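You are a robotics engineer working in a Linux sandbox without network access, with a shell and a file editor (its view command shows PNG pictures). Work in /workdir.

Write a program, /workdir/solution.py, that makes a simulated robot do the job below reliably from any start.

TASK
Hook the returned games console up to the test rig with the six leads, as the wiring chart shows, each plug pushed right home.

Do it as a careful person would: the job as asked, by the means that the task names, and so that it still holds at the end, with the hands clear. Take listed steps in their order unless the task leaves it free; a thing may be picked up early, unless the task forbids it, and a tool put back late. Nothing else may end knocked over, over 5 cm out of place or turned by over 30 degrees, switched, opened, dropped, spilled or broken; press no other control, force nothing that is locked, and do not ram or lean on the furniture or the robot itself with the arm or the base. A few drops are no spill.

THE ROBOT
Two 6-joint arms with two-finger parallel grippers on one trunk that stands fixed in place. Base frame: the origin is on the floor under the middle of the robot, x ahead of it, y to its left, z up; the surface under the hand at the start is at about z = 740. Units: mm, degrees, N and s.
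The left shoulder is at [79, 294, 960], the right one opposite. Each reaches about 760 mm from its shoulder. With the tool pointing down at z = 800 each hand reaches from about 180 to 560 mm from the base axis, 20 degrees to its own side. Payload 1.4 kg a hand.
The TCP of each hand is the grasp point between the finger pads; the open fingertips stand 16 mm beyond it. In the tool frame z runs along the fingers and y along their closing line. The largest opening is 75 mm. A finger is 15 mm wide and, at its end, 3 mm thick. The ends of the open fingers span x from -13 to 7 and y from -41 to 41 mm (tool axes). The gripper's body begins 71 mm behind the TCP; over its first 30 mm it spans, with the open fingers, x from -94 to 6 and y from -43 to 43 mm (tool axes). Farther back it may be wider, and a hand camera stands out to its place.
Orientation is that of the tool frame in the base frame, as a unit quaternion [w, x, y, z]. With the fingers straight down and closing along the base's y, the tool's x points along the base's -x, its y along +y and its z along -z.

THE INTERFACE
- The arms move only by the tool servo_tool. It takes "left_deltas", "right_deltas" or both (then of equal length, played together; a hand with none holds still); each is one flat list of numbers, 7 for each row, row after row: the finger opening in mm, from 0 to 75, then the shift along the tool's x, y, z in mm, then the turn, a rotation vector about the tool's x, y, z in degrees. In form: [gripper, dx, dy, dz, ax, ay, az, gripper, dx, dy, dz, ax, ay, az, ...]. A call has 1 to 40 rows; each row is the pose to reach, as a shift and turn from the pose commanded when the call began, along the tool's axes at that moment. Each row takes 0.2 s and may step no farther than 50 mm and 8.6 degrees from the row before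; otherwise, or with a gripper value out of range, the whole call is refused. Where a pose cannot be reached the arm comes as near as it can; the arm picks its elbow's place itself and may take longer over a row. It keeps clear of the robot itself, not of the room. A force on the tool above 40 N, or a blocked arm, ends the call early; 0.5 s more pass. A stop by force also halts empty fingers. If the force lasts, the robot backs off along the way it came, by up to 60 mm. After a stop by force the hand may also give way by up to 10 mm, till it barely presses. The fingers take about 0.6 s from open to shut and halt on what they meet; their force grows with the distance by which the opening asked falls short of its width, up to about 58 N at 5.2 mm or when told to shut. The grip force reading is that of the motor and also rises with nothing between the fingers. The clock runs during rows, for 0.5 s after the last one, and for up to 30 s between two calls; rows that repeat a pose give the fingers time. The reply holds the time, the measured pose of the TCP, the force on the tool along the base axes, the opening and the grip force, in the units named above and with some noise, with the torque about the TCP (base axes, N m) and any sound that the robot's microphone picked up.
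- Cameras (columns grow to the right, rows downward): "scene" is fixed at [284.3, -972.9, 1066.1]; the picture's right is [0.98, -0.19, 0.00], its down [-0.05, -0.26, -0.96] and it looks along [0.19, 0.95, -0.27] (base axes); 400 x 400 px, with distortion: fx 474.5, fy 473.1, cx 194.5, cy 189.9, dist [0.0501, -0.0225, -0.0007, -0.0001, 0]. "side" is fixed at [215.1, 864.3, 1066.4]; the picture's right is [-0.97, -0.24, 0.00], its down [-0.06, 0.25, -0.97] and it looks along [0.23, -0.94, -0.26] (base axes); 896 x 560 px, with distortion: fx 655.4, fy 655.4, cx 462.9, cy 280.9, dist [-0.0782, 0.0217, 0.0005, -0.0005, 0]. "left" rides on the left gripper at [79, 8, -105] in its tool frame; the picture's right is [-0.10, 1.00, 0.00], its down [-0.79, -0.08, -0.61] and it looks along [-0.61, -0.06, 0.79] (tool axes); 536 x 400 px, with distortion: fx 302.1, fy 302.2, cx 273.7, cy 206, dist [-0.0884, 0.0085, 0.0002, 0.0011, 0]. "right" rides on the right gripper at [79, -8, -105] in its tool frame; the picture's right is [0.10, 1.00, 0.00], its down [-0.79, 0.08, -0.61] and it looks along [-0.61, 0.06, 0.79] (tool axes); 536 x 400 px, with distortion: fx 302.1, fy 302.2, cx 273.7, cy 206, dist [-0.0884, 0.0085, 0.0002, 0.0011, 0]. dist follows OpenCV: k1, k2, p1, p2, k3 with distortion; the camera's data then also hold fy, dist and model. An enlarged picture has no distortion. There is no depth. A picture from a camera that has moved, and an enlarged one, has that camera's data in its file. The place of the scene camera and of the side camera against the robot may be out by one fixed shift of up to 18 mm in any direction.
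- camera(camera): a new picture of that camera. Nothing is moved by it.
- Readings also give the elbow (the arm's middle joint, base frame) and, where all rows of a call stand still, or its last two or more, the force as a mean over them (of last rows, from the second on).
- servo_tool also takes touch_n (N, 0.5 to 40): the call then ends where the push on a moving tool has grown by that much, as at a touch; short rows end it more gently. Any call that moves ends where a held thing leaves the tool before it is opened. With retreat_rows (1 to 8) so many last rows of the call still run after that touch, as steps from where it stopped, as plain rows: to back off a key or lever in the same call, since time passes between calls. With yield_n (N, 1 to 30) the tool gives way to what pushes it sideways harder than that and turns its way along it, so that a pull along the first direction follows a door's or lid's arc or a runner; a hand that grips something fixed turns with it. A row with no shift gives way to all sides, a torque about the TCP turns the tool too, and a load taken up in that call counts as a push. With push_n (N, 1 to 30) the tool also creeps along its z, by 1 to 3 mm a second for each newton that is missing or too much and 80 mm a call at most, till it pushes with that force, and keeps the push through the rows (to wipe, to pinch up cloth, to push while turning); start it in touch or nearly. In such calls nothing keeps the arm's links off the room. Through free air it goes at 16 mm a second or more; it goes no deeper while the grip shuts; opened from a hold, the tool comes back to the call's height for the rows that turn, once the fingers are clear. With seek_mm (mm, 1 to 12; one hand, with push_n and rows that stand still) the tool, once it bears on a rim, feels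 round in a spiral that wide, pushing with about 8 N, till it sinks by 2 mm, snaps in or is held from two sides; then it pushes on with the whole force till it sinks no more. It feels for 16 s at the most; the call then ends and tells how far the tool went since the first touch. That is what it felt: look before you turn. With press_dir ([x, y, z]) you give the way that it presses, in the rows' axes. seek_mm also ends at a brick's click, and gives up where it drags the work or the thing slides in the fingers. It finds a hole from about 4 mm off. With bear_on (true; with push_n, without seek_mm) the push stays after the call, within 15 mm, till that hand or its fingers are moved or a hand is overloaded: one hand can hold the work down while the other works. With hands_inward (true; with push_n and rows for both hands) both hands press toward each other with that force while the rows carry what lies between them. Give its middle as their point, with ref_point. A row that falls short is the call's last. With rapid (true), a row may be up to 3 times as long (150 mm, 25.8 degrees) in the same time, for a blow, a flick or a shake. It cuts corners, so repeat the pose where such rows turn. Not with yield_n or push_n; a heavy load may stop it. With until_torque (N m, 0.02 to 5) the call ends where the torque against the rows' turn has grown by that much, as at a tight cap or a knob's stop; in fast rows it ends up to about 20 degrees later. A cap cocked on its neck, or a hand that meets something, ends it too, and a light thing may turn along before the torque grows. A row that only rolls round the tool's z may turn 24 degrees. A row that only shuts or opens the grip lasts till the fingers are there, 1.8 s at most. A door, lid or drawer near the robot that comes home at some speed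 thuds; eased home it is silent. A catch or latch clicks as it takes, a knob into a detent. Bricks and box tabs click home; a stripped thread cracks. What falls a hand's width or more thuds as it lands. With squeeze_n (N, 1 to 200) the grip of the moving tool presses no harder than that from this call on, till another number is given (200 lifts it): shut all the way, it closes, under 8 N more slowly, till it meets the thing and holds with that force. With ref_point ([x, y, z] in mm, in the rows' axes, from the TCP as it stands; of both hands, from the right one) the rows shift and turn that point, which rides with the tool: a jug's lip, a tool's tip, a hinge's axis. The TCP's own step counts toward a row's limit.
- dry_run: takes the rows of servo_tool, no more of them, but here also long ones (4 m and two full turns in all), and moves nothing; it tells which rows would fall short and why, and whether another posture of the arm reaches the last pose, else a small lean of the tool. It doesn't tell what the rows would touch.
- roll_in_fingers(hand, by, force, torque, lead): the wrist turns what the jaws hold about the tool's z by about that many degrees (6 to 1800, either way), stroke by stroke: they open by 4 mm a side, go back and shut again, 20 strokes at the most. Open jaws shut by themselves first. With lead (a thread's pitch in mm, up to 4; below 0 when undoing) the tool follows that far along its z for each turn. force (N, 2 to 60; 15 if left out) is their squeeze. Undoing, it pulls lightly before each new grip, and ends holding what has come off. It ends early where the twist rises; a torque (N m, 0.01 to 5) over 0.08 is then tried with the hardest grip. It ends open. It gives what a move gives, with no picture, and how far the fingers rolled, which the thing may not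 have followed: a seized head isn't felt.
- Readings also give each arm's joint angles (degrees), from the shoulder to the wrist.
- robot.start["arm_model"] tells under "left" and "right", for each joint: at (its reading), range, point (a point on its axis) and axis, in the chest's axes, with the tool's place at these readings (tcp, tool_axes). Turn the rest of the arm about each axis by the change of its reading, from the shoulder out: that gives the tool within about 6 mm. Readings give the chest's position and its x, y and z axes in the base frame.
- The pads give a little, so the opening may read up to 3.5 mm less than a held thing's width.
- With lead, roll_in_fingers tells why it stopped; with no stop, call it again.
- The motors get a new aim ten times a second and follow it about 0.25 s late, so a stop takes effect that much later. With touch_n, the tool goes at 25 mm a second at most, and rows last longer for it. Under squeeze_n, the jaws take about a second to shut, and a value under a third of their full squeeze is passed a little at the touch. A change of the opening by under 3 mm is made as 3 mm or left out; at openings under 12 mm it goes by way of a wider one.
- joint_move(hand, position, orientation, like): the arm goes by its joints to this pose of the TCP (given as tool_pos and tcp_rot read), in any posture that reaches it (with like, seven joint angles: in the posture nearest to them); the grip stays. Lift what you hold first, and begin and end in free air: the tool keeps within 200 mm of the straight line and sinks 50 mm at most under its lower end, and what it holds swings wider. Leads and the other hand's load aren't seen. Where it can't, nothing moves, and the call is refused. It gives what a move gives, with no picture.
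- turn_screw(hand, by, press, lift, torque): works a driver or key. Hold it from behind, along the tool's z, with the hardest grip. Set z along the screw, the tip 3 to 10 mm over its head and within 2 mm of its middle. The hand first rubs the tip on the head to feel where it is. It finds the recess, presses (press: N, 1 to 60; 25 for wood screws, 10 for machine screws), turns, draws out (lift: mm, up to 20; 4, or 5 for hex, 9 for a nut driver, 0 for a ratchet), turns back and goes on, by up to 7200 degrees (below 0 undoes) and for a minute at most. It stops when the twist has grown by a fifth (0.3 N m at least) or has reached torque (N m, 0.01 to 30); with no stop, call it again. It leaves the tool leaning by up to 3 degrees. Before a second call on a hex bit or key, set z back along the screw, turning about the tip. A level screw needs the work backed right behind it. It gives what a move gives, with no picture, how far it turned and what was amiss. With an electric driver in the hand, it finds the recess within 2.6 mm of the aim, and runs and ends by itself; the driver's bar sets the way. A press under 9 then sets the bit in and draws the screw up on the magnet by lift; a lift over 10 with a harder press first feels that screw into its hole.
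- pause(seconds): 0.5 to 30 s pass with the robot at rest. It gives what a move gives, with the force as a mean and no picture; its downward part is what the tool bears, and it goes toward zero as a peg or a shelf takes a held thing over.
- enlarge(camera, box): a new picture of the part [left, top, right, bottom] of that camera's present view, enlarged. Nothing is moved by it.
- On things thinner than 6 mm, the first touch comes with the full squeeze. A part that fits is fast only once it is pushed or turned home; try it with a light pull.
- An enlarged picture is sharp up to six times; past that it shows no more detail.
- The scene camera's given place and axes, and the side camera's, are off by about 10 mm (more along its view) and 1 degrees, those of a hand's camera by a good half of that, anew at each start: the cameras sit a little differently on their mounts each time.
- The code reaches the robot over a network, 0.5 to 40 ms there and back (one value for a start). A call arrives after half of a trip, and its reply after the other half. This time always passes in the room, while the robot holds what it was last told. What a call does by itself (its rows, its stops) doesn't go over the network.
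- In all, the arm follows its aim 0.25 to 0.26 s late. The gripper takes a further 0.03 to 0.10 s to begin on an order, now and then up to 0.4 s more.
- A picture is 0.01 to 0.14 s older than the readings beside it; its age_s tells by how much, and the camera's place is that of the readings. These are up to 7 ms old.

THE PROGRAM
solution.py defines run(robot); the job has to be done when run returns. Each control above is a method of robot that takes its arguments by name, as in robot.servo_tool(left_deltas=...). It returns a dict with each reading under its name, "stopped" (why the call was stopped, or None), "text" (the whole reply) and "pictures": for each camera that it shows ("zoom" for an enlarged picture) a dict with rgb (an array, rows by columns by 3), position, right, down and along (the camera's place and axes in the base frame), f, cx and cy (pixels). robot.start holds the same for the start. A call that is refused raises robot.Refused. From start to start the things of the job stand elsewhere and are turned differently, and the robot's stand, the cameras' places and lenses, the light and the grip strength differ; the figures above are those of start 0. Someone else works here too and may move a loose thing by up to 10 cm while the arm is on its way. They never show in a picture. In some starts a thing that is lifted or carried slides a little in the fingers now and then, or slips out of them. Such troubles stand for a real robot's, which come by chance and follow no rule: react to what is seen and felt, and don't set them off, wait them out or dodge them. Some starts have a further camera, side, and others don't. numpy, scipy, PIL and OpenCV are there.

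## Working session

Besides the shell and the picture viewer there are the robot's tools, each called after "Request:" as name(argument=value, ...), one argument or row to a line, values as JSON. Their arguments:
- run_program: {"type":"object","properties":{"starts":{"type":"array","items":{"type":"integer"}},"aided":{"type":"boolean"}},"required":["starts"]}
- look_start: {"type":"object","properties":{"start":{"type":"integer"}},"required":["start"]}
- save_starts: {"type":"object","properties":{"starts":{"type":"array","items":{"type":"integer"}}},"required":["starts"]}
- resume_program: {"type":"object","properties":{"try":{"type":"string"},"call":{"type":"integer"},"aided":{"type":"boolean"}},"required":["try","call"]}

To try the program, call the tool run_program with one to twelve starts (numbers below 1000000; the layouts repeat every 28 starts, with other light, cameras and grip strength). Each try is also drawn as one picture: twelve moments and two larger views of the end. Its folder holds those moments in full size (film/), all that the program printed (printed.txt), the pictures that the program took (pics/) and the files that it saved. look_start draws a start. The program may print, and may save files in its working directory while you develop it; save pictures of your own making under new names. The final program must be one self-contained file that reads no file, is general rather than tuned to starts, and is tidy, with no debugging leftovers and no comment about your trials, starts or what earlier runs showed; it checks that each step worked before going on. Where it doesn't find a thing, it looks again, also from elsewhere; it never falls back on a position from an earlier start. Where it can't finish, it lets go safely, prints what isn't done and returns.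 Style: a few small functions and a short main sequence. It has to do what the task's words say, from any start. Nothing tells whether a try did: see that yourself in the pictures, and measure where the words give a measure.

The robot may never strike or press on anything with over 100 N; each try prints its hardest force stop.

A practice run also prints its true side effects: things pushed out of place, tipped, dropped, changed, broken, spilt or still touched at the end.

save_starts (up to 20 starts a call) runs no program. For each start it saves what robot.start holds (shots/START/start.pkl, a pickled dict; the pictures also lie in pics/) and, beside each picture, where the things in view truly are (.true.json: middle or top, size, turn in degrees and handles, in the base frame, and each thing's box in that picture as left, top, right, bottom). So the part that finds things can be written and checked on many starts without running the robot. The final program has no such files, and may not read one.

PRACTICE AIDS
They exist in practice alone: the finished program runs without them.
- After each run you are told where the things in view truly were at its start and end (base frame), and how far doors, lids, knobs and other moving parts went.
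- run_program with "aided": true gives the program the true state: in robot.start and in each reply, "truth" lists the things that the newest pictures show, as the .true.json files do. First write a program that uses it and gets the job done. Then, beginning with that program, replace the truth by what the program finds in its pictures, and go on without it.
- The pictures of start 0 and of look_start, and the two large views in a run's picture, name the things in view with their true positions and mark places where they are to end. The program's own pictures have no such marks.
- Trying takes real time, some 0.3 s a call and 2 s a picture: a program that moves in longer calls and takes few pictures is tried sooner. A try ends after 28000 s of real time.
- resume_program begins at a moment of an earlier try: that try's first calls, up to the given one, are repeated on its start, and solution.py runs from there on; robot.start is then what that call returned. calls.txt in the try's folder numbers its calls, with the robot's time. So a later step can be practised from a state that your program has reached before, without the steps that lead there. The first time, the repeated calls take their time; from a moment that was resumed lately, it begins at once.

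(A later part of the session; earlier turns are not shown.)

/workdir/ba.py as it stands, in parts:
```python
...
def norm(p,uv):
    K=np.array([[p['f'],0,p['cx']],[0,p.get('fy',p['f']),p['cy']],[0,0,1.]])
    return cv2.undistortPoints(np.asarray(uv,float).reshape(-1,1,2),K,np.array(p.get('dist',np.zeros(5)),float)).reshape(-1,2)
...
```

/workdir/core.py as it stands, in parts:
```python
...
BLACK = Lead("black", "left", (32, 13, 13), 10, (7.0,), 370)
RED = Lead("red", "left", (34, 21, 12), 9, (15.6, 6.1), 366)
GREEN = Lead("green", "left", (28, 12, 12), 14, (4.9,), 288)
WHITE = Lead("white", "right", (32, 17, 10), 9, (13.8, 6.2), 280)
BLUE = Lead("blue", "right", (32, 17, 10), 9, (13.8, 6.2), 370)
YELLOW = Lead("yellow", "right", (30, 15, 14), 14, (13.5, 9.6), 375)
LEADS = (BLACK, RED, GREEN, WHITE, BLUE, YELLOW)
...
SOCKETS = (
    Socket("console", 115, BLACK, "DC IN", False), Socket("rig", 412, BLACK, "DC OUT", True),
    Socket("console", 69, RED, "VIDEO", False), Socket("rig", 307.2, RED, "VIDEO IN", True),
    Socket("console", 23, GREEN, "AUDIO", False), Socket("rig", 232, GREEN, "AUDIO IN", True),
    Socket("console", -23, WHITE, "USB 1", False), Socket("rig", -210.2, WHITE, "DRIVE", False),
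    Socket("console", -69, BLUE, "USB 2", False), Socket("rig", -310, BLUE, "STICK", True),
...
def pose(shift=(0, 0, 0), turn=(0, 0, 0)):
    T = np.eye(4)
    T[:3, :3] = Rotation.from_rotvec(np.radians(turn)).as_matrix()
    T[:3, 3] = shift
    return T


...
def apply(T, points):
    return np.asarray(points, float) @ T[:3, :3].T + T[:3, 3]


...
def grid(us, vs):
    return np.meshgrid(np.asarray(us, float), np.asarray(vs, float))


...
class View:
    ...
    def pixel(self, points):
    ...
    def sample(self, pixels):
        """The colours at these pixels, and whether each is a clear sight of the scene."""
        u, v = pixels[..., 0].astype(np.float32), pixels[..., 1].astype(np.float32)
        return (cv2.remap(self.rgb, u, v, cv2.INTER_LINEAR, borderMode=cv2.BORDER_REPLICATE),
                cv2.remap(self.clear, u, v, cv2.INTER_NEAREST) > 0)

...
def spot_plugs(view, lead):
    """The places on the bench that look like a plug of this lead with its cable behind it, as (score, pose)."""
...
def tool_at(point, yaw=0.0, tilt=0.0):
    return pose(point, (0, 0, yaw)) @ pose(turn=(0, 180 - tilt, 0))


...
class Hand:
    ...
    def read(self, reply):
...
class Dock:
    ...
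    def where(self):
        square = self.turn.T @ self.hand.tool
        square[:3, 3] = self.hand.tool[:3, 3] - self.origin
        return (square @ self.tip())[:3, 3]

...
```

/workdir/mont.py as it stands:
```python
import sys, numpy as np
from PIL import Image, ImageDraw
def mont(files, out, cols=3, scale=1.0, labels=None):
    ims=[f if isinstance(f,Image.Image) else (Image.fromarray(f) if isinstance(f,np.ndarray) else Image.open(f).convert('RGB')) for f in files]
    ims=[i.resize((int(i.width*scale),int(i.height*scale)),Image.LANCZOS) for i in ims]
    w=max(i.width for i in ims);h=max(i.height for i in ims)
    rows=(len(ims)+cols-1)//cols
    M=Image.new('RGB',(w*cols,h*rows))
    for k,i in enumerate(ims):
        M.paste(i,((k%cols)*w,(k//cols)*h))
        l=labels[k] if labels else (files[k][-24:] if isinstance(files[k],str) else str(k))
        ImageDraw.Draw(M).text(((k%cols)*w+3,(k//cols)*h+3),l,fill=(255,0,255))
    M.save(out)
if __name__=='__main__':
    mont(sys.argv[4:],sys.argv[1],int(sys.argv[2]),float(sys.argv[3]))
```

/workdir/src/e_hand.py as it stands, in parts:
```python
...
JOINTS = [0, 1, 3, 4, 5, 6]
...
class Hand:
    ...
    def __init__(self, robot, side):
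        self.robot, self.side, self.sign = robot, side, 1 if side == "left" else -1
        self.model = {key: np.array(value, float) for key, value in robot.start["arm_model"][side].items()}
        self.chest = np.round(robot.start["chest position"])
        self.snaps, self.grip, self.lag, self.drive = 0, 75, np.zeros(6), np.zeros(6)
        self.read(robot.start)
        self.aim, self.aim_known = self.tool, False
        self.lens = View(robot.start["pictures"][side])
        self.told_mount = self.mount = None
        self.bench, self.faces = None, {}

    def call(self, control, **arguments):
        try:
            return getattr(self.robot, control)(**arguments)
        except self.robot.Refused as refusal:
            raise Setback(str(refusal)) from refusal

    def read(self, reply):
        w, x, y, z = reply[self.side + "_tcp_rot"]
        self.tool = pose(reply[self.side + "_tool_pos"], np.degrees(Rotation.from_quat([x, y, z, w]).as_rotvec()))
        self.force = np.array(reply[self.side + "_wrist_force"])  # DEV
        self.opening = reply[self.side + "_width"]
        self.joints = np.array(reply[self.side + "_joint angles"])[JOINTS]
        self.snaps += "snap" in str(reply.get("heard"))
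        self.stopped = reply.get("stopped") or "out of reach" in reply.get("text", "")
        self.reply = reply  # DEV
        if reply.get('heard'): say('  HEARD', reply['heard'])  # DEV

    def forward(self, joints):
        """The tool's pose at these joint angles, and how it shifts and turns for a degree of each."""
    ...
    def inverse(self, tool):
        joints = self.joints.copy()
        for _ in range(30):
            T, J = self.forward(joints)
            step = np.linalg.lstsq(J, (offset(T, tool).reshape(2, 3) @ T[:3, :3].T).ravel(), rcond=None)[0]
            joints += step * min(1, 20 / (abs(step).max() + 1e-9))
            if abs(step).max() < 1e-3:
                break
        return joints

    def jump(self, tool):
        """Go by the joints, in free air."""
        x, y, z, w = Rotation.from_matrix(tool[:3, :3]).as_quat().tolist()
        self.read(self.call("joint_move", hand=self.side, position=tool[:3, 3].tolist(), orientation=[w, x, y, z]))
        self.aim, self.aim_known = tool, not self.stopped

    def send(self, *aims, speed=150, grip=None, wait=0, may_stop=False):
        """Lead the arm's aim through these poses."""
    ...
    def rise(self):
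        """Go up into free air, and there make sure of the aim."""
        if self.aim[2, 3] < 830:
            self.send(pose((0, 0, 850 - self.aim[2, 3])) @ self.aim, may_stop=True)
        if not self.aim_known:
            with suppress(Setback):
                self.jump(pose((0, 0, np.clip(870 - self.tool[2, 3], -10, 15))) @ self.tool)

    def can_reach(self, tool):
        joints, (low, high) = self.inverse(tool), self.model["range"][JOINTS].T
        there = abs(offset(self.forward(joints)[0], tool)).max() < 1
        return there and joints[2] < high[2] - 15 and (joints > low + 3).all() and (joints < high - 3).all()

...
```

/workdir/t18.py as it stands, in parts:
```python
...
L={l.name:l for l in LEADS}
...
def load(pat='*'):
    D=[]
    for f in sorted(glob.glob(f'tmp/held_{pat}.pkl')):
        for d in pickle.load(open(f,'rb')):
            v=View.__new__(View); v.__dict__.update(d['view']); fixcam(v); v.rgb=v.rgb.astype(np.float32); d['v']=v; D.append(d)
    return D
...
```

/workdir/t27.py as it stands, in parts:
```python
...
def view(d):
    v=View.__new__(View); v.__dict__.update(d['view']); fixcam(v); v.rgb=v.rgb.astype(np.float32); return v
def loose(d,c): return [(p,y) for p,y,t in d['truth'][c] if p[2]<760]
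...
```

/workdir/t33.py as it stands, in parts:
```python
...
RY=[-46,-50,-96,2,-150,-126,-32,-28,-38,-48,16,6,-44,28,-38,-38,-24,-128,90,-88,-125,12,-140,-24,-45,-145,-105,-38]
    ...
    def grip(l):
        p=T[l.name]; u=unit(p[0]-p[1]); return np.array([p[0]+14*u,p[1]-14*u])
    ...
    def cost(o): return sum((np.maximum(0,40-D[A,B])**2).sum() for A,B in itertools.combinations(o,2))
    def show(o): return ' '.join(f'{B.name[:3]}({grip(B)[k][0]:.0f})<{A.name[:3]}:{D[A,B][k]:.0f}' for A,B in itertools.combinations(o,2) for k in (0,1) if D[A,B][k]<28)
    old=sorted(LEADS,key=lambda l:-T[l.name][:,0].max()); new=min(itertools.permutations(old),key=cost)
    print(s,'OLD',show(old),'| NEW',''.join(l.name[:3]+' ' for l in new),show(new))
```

```bash
cd /workdir; cat > t34.py <<'E'
from t27 import *
def top(ds,z=745):
    xs,ys=grid(np.arange(600,230,-1.),np.arange(520,-620,-1.)); P=np.stack([xs,ys,0*xs+z],-1).transpose(1,0,2); acc=np.zeros(P.shape,np.uint8); best=np.full(P.shape[:2],1e9)
    for d in ds:
        v=view(d); c,s=v.sample(v.pixel(P)); w=np.where(s,np.linalg.norm((P-v.eye)[...,:2]-(40,0),axis=-1),1e9); m=w<best; acc[m]=c[m]; best[m]=w[m]
    return acc
def arc(lead,ry):
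    a,b=[s.y+ry for s in SOCKETS if s.lead is lead]; d=abs(a-b)/2
    deep=np.sqrt(2*((lead.cable+20)/np.pi)**2-d*d); t=np.linspace(0,np.pi,40)
    return np.c_[495-deep*np.sin(t),(a+b)/2+d*np.cos(t)]
ims=[]
for s,ry in((0,-46),(11,6),(2,-96),(9,-48)):
    D=[d for d in pickle.load(open(f'tmp/wide_024_start{s}.pkl','rb')) if d['kind']=='survey']
    ds=sum(([d for d in D if d['side']==k][-6:] for k in('left','right')),[]); im=top(ds); print([d['n'] for d in ds][::6])
    for l in LEADS:
        for x,y in arc(l,ry): cv2.circle(im,(int(520-y),int(600-x)),1,(255,0,255),-1)
    ims.append(im[:300])
Image.fromarray(np.vstack(ims)).save('tmp/a.png')
E
python3 t34.py
```

```text
[1044, 879]
[1884, 1741]
[1766, 1720]
[863, 952]
```

View /workdir/tmp/a.png

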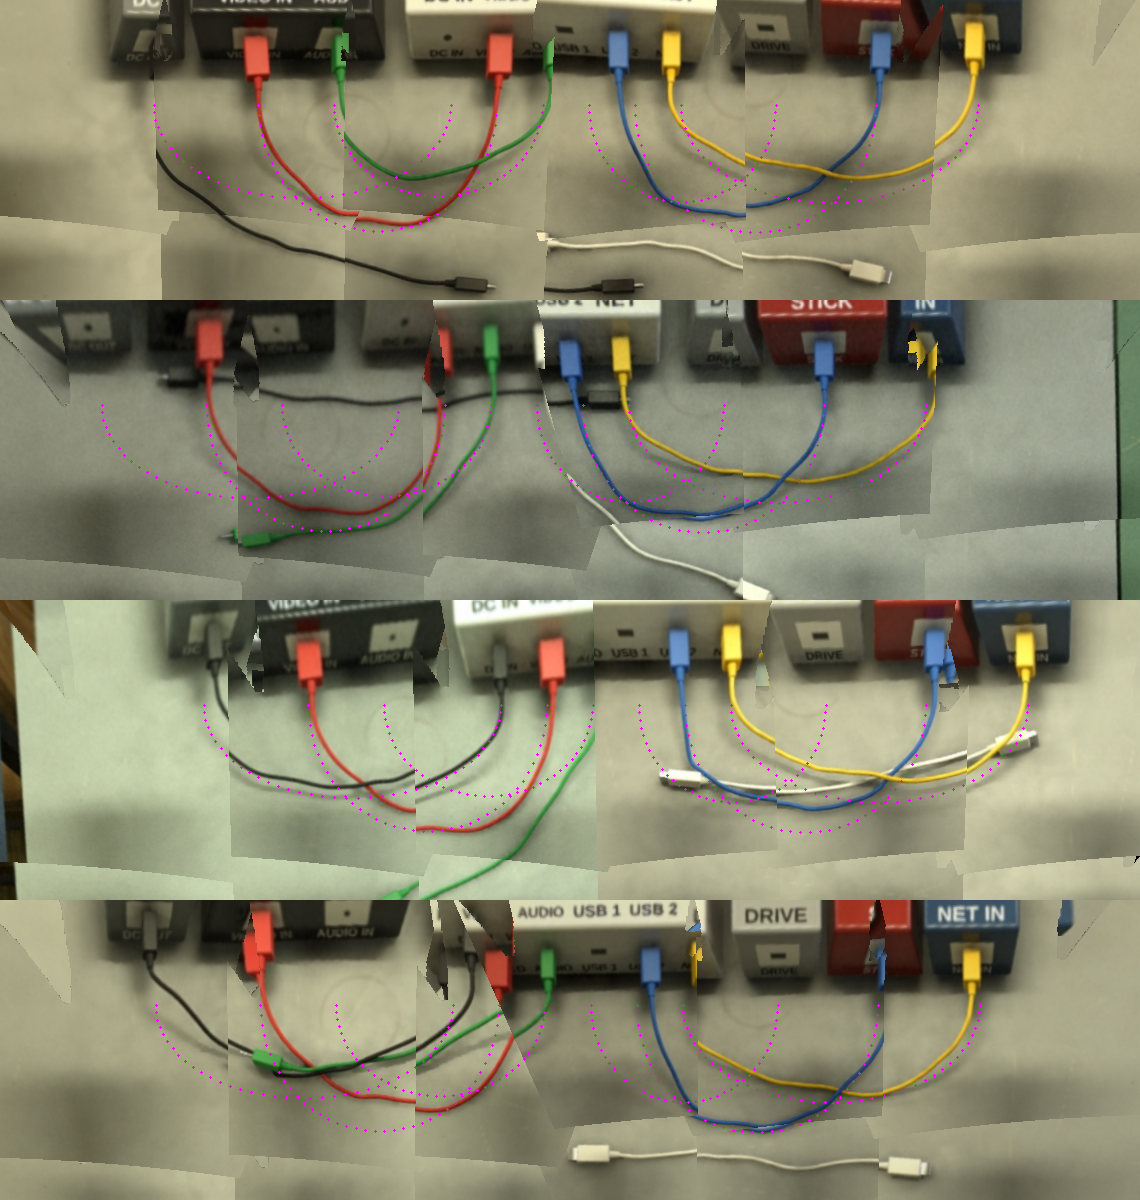

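```bash
cd /workdir; python3 - <<'E'
s=open('t33.py').read()
s=s.replace('lead.cable+20','lead.cable+6').replace("old=sorted(LEADS,key=lambda l:-T[l.name][:,0].max()); new=min(itertools.permutations(old),key=cost)","old=(GREEN,RED,BLACK,WHITE,BLUE,YELLOW); new=min(itertools.permutations(old),key=lambda o:cost(o)+sum(120*(A.hand==B.hand and old.index(A)>old.index(B)) for A,B in itertools.combinations(o,2)))")
s=s.replace("({grip(B)[k][0]:.0f})","({grip(B)[k][0]:.0f},{grip(B)[k][1]-RY[s]:.0f})").replace('<28','<32')
open('t33.py','w').write(s)
E
python3 t33.py
```

```text
0 OLD blu(452,-63)<whi:23 yel(407,-45)<whi:23 | NEW gre red bla blu yel whi  
1 OLD red(488,55)<gre:31 bla(379,96)<red:30 | NEW gre red bla whi blu yel  red(488,55)<gre:31 bla(379,96)<red:30
2 OLD bla(411,68)<gre:15 bla(411,68)<red:28 | NEW bla gre red whi blu yel  
3 OLD blu(480,-15)<whi:9 | NEW whi blu gre red bla yel  blu(480,-15)<whi:9
4 OLD  | NEW gre red bla whi blu yel  
5 OLD red(479,53)<gre:26 yel(435,-63)<whi:10 yel(435,-63)<blu:20 | NEW gre red bla yel whi blu  red(479,53)<gre:26
6 OLD red(478,46)<gre:20 | NEW gre red bla whi blu yel  red(478,46)<gre:20
7 OLD blu(448,-15)<whi:20 yel(416,-104)<whi:9 yel(416,-104)<blu:5 | NEW gre red bla yel blu whi  blu(432,-405)<yel:23
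8 OLD red(480,43)<gre:18 yel(430,-53)<whi:2 yel(430,-53)<blu:31 | NEW red gre bla blu yel whi  gre(387,92)<red:26 yel(430,-53)<blu:31
9 OLD red(507,46)<gre:26 blu(448,-46)<whi:8 yel(407,-34)<whi:30 | NEW red gre bla blu whi yel  yel(407,-34)<whi:30
10 OLD red(486,43)<gre:19 yel(415,-80)<whi:4 yel(415,-80)<blu:16 | NEW red gre bla blu yel whi  yel(415,-80)<blu:16
11 OLD bla(508,315)<red:14 blu(455,-43)<whi:9 yel(404,-78)<whi:10 yel(404,-78)<blu:24 | NEW gre bla red yel blu whi  red(488,96)<bla:19
12 OLD red(495,52)<gre:29 | NEW gre red bla whi blu yel  red(495,52)<gre:29
13 OLD red(480,27)<gre:3 blu(445,-69)<whi:21 | NEW red gre bla blu whi yel  gre(445,66)<red:13
14 OLD red(479,52)<gre:25 | NEW gre red bla whi blu yel  red(479,52)<gre:25
15 OLD bla(410,50)<gre:25 blu(456,-47)<whi:13 yel(408,-85)<whi:4 yel(408,-85)<blu:16 | NEW gre red bla yel blu whi  bla(410,50)<gre:25
16 OLD red(488,29)<gre:6 | NEW red gre bla whi blu yel  gre(430,57)<red:28
17 OLD yel(437,14)<gre:29 | NEW whi blu yel gre red bla  
18 OLD yel(418,-49)<whi:12 | NEW gre red bla blu yel whi  
19 OLD blu(459,-48)<whi:15 yel(412,-62)<whi:10 | NEW gre red bla blu yel whi  
20 OLD red(499,27)<gre:6 blu(448,-68)<whi:24 yel(410,-59)<whi:13 | NEW red gre bla blu yel whi  
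21 OLD red(487,47)<gre:23 | NEW red gre bla whi blu yel  
22 OLD blu(480,-49)<whi:24 | NEW whi blu yel gre red bla  blu(480,-49)<whi:24
23 OLD red(477,29)<gre:3 | NEW red gre bla whi blu yel  gre(436,63)<red:20
24 OLD red(481,50)<gre:25 blu(480,-44)<whi:19 | NEW red gre bla whi blu yel  blu(480,-44)<whi:19
25 OLD blu(446,-23)<whi:13 | NEW gre red bla blu whi yel  whi(430,-118)<blu:24
26 OLD blu(474,-59)<whi:32 yel(428,-58)<whi:2 yel(428,-58)<blu:28 | NEW gre red bla yel whi blu  whi(433,-353)<yel:6 blu(474,-59)<whi:32
27 OLD  | NEW gre red bla whi blu yel  
```

```bash
cd /workdir; cat > t35.py <<'E'
from t27 import *
import re
def turns(run):
    out=[]
    for l in open(f'runs/{run}/log.txt'):
        if ' face [' in l and ('rig face' in l or 'console face' in l):
            v=[float(x) for x in re.search(r'face \[(.*)\]',l).group(1).split()]
            if int(l.split()[-1])>=15: out.append(v[3:])
    return {'left':np.mean(out[:2],0),'right':np.mean(out[2:4],0)}
for s in (0,2,9,11):
    run=f'024_start{s}'; D=[d for d in pickle.load(open(f'tmp/wide_{run}.pkl','rb')) if d['kind']=='survey' and d['n']<60]; TU=turns(run)
    for side in('left','right'):
        E=[]
        for d in D:
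            if d['side']!=side: continue
            row=[]
            for mode in (0,1,2):
                v=view(d); t=pose(turn=-TU[side]); p=v.tool[:3,3]
                if mode==1: v.camera=pose(p)@t@pose(-p)@v.camera
                if mode==2: A=tool_at((0,0,0),0,20); v.camera=v.tool@A.T@t@A@np.linalg.inv(v.tool)@v.camera
                r=[]
                for c in (('red','green') if side=='left' else ('white','blue')):
                    for sc,P in spot_plugs(v,L[c])[:1]:
                        m=apply(P,(-L[c].body[0]/2,0,0)); e=min((m[:2]-q[:2] for q,y in loose(d,c)),key=np.linalg.norm,default=None)
                        if e is not None and np.linalg.norm(e)<45: r.append(e)
                row.append(r)
            E.append(row)
        print(s,side,TU[side],*[f'| {np.mean(e,0)} sd {np.std(e,0)}' for e in (sum((r[m] for r in E),[]) for m in range(3))])
E
python3 t35.py
```

```text
0 left [-0.2 -0.9  1.6] | [ 2.2  2.3] sd [ 2.7  3.9] | [-3.4  0.7] sd [ 3.8  4.3] | [-2.4 -1.1] sd [ 3.   4.4]
0 right [ 2.5 -1.1 -0.1] | [ 4.4  3.4] sd [ 6.7  7.8] | [ 0.4 -6.8] sd [ 4.8  6.6] | [ 0.8 -3.3] sd [ 2.9  6.3]
2 left [-3.8  1.5  2.4] | [-0.3 -4.9] sd [ 7.5  6.2] | [ 3.3  4.6] sd [ 4.1  3.4] | [ 2.3 -1. ] sd [ 4.1  2.5]
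2 right [-0.2 -0.5  0.4] | [ 1.4  3.2] sd [ 2.2  5.6] | [-0.5  2. ] sd [ 2.9  5.1] | [-0.5  1.5] sd [ 2.9  5. ]
9 left [-2.7 -4.1  1. ] | [ 13.1 -10.4] sd [  5.   12.7] | [-2.7 -1.5] sd [  5.6  19.1] | [-3.9 -0.1] sd [  7.2  12.4]
9 right [-0.9  2.9  0.6] | [-9.3 -2.2] sd [ 1.9  6.7] | [ 1.7  0.6] sd [ 2.1  7.3] | [ 1.6 -0.5] sd [ 2.5  7.2]
11 left [-1.5 -1.9  2.7] | [ 6.2 -1.2] sd [ 5.1  5.9] | [-0.6  0.5] sd [ 4.1  6.9] | [-1.3 -4. ] sd [ 3.6  7.5]
11 right [ 0.1  0.1  0.9] | [-1.8  0.1] sd [ 2.   2.3] | [-1.6  0.4] sd [ 1.1  1.7] | [-1.4 -2.4] sd [ 1.4  2.4]
```

```bash
cd /workdir; rm -rf src_old4; cp -r src src_old4; python3 - <<'E'
import re
def sub(f,a,b,n=1):
    s=open(f).read(); assert s.count(a)>=1,(f,a); open(f,'w').write(s.replace(a,b) if n==0 else s.replace(a,b,n))
f='src/e_hand.py'
sub(f,"self.bench, self.faces = None, {}","self.bench, self.faces, self.turns = None, {}, {}")
sub(f,'''        self.joints = np.array(reply[self.side + "_joint angles"])[JOINTS]
''','''        self.posture = list(reply[self.side + "_joint angles"])
        self.joints = np.array(self.posture)[JOINTS]
''')
sub(f,'''                break
        return joints

    def jump''','''                break
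        return (joints + 180) % 360 - 180

    def jump''')
sub(f,'''        self.read(self.call("joint_move", hand=self.side, position=tool[:3, 3].tolist(), orientation=[w, x, y, z]))
''','''        self.read(self.call("joint_move", hand=self.side, position=tool[:3, 3].tolist(), orientation=[w, x, y, z],
                            like=self.posture))
''')
sub(f,'''    def can_reach(self, tool):''','''    def travel(self, tool, may_stop=False):
        """Rise and go to a pose with open fingers, turning the way round that the wrist can."""
        self.rise()
        midway = self.forward((self.joints + self.inverse(tool)) / 2)[0]
        midway[:3, 3] = (self.aim + tool)[:3, 3] / 2
        self.send(midway, tool, speed=240, grip=75, may_stop=may_stop)

    def can_reach(self, tool):''')
sub(f,"return there and joints[2] < high[2] - 15 and","return there and 24 < joints[2] < high[2] - 15 and")
E
python3 - <<'E'
import pickle,numpy as np
d=pickle.load(open('/workdir/shots/0/start.pkl','rb'))
for s in('left','right'): print(np.array(d['arm_model'][s]['range']).astype(int).tolist())
E
grep -h "REFUSED\|refus" runs/02[2-5]*/printed.txt | sort | uniq -c | sort -rn | head -5 | cut -c1-300; for s in 0 2 9 11; do grep -h " down " runs/024_start$s/log.txt; done | sed 's/.*down \[//; s/\]//' | python3 -c "
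import sys,numpy as np
A=np.array([[float(x) for x in l.split()] for l in sys.stdin]); print(len(A)); np.set_printoptions(precision=1,suppress=True); print(np.percentile(A,[0,5,25,50,75,95,100],axis=0))"
```

```text
[[-148, 173], [-88, 118], [0, 0], [2, 175], [-88, 88], [2, 178], [-118, 118]]
[[-148, 173], [-88, 118], [0, 0], [2, 175], [-88, 88], [2, 178], [-118, 118]]
      3 REFUSED joint_move it found no way there; nothing moved
57
[[ -3.4  -7.2 -12.1]
 [ -1.7  -2.9  -7.1]
 [ -0.4  -1.1  -0.1]
 [  0.4  -0.3   0.6]
 [  1.    0.7   1.9]
 [  1.9   1.7   5.6]
 [  6.7   2.4  22.3]]
```

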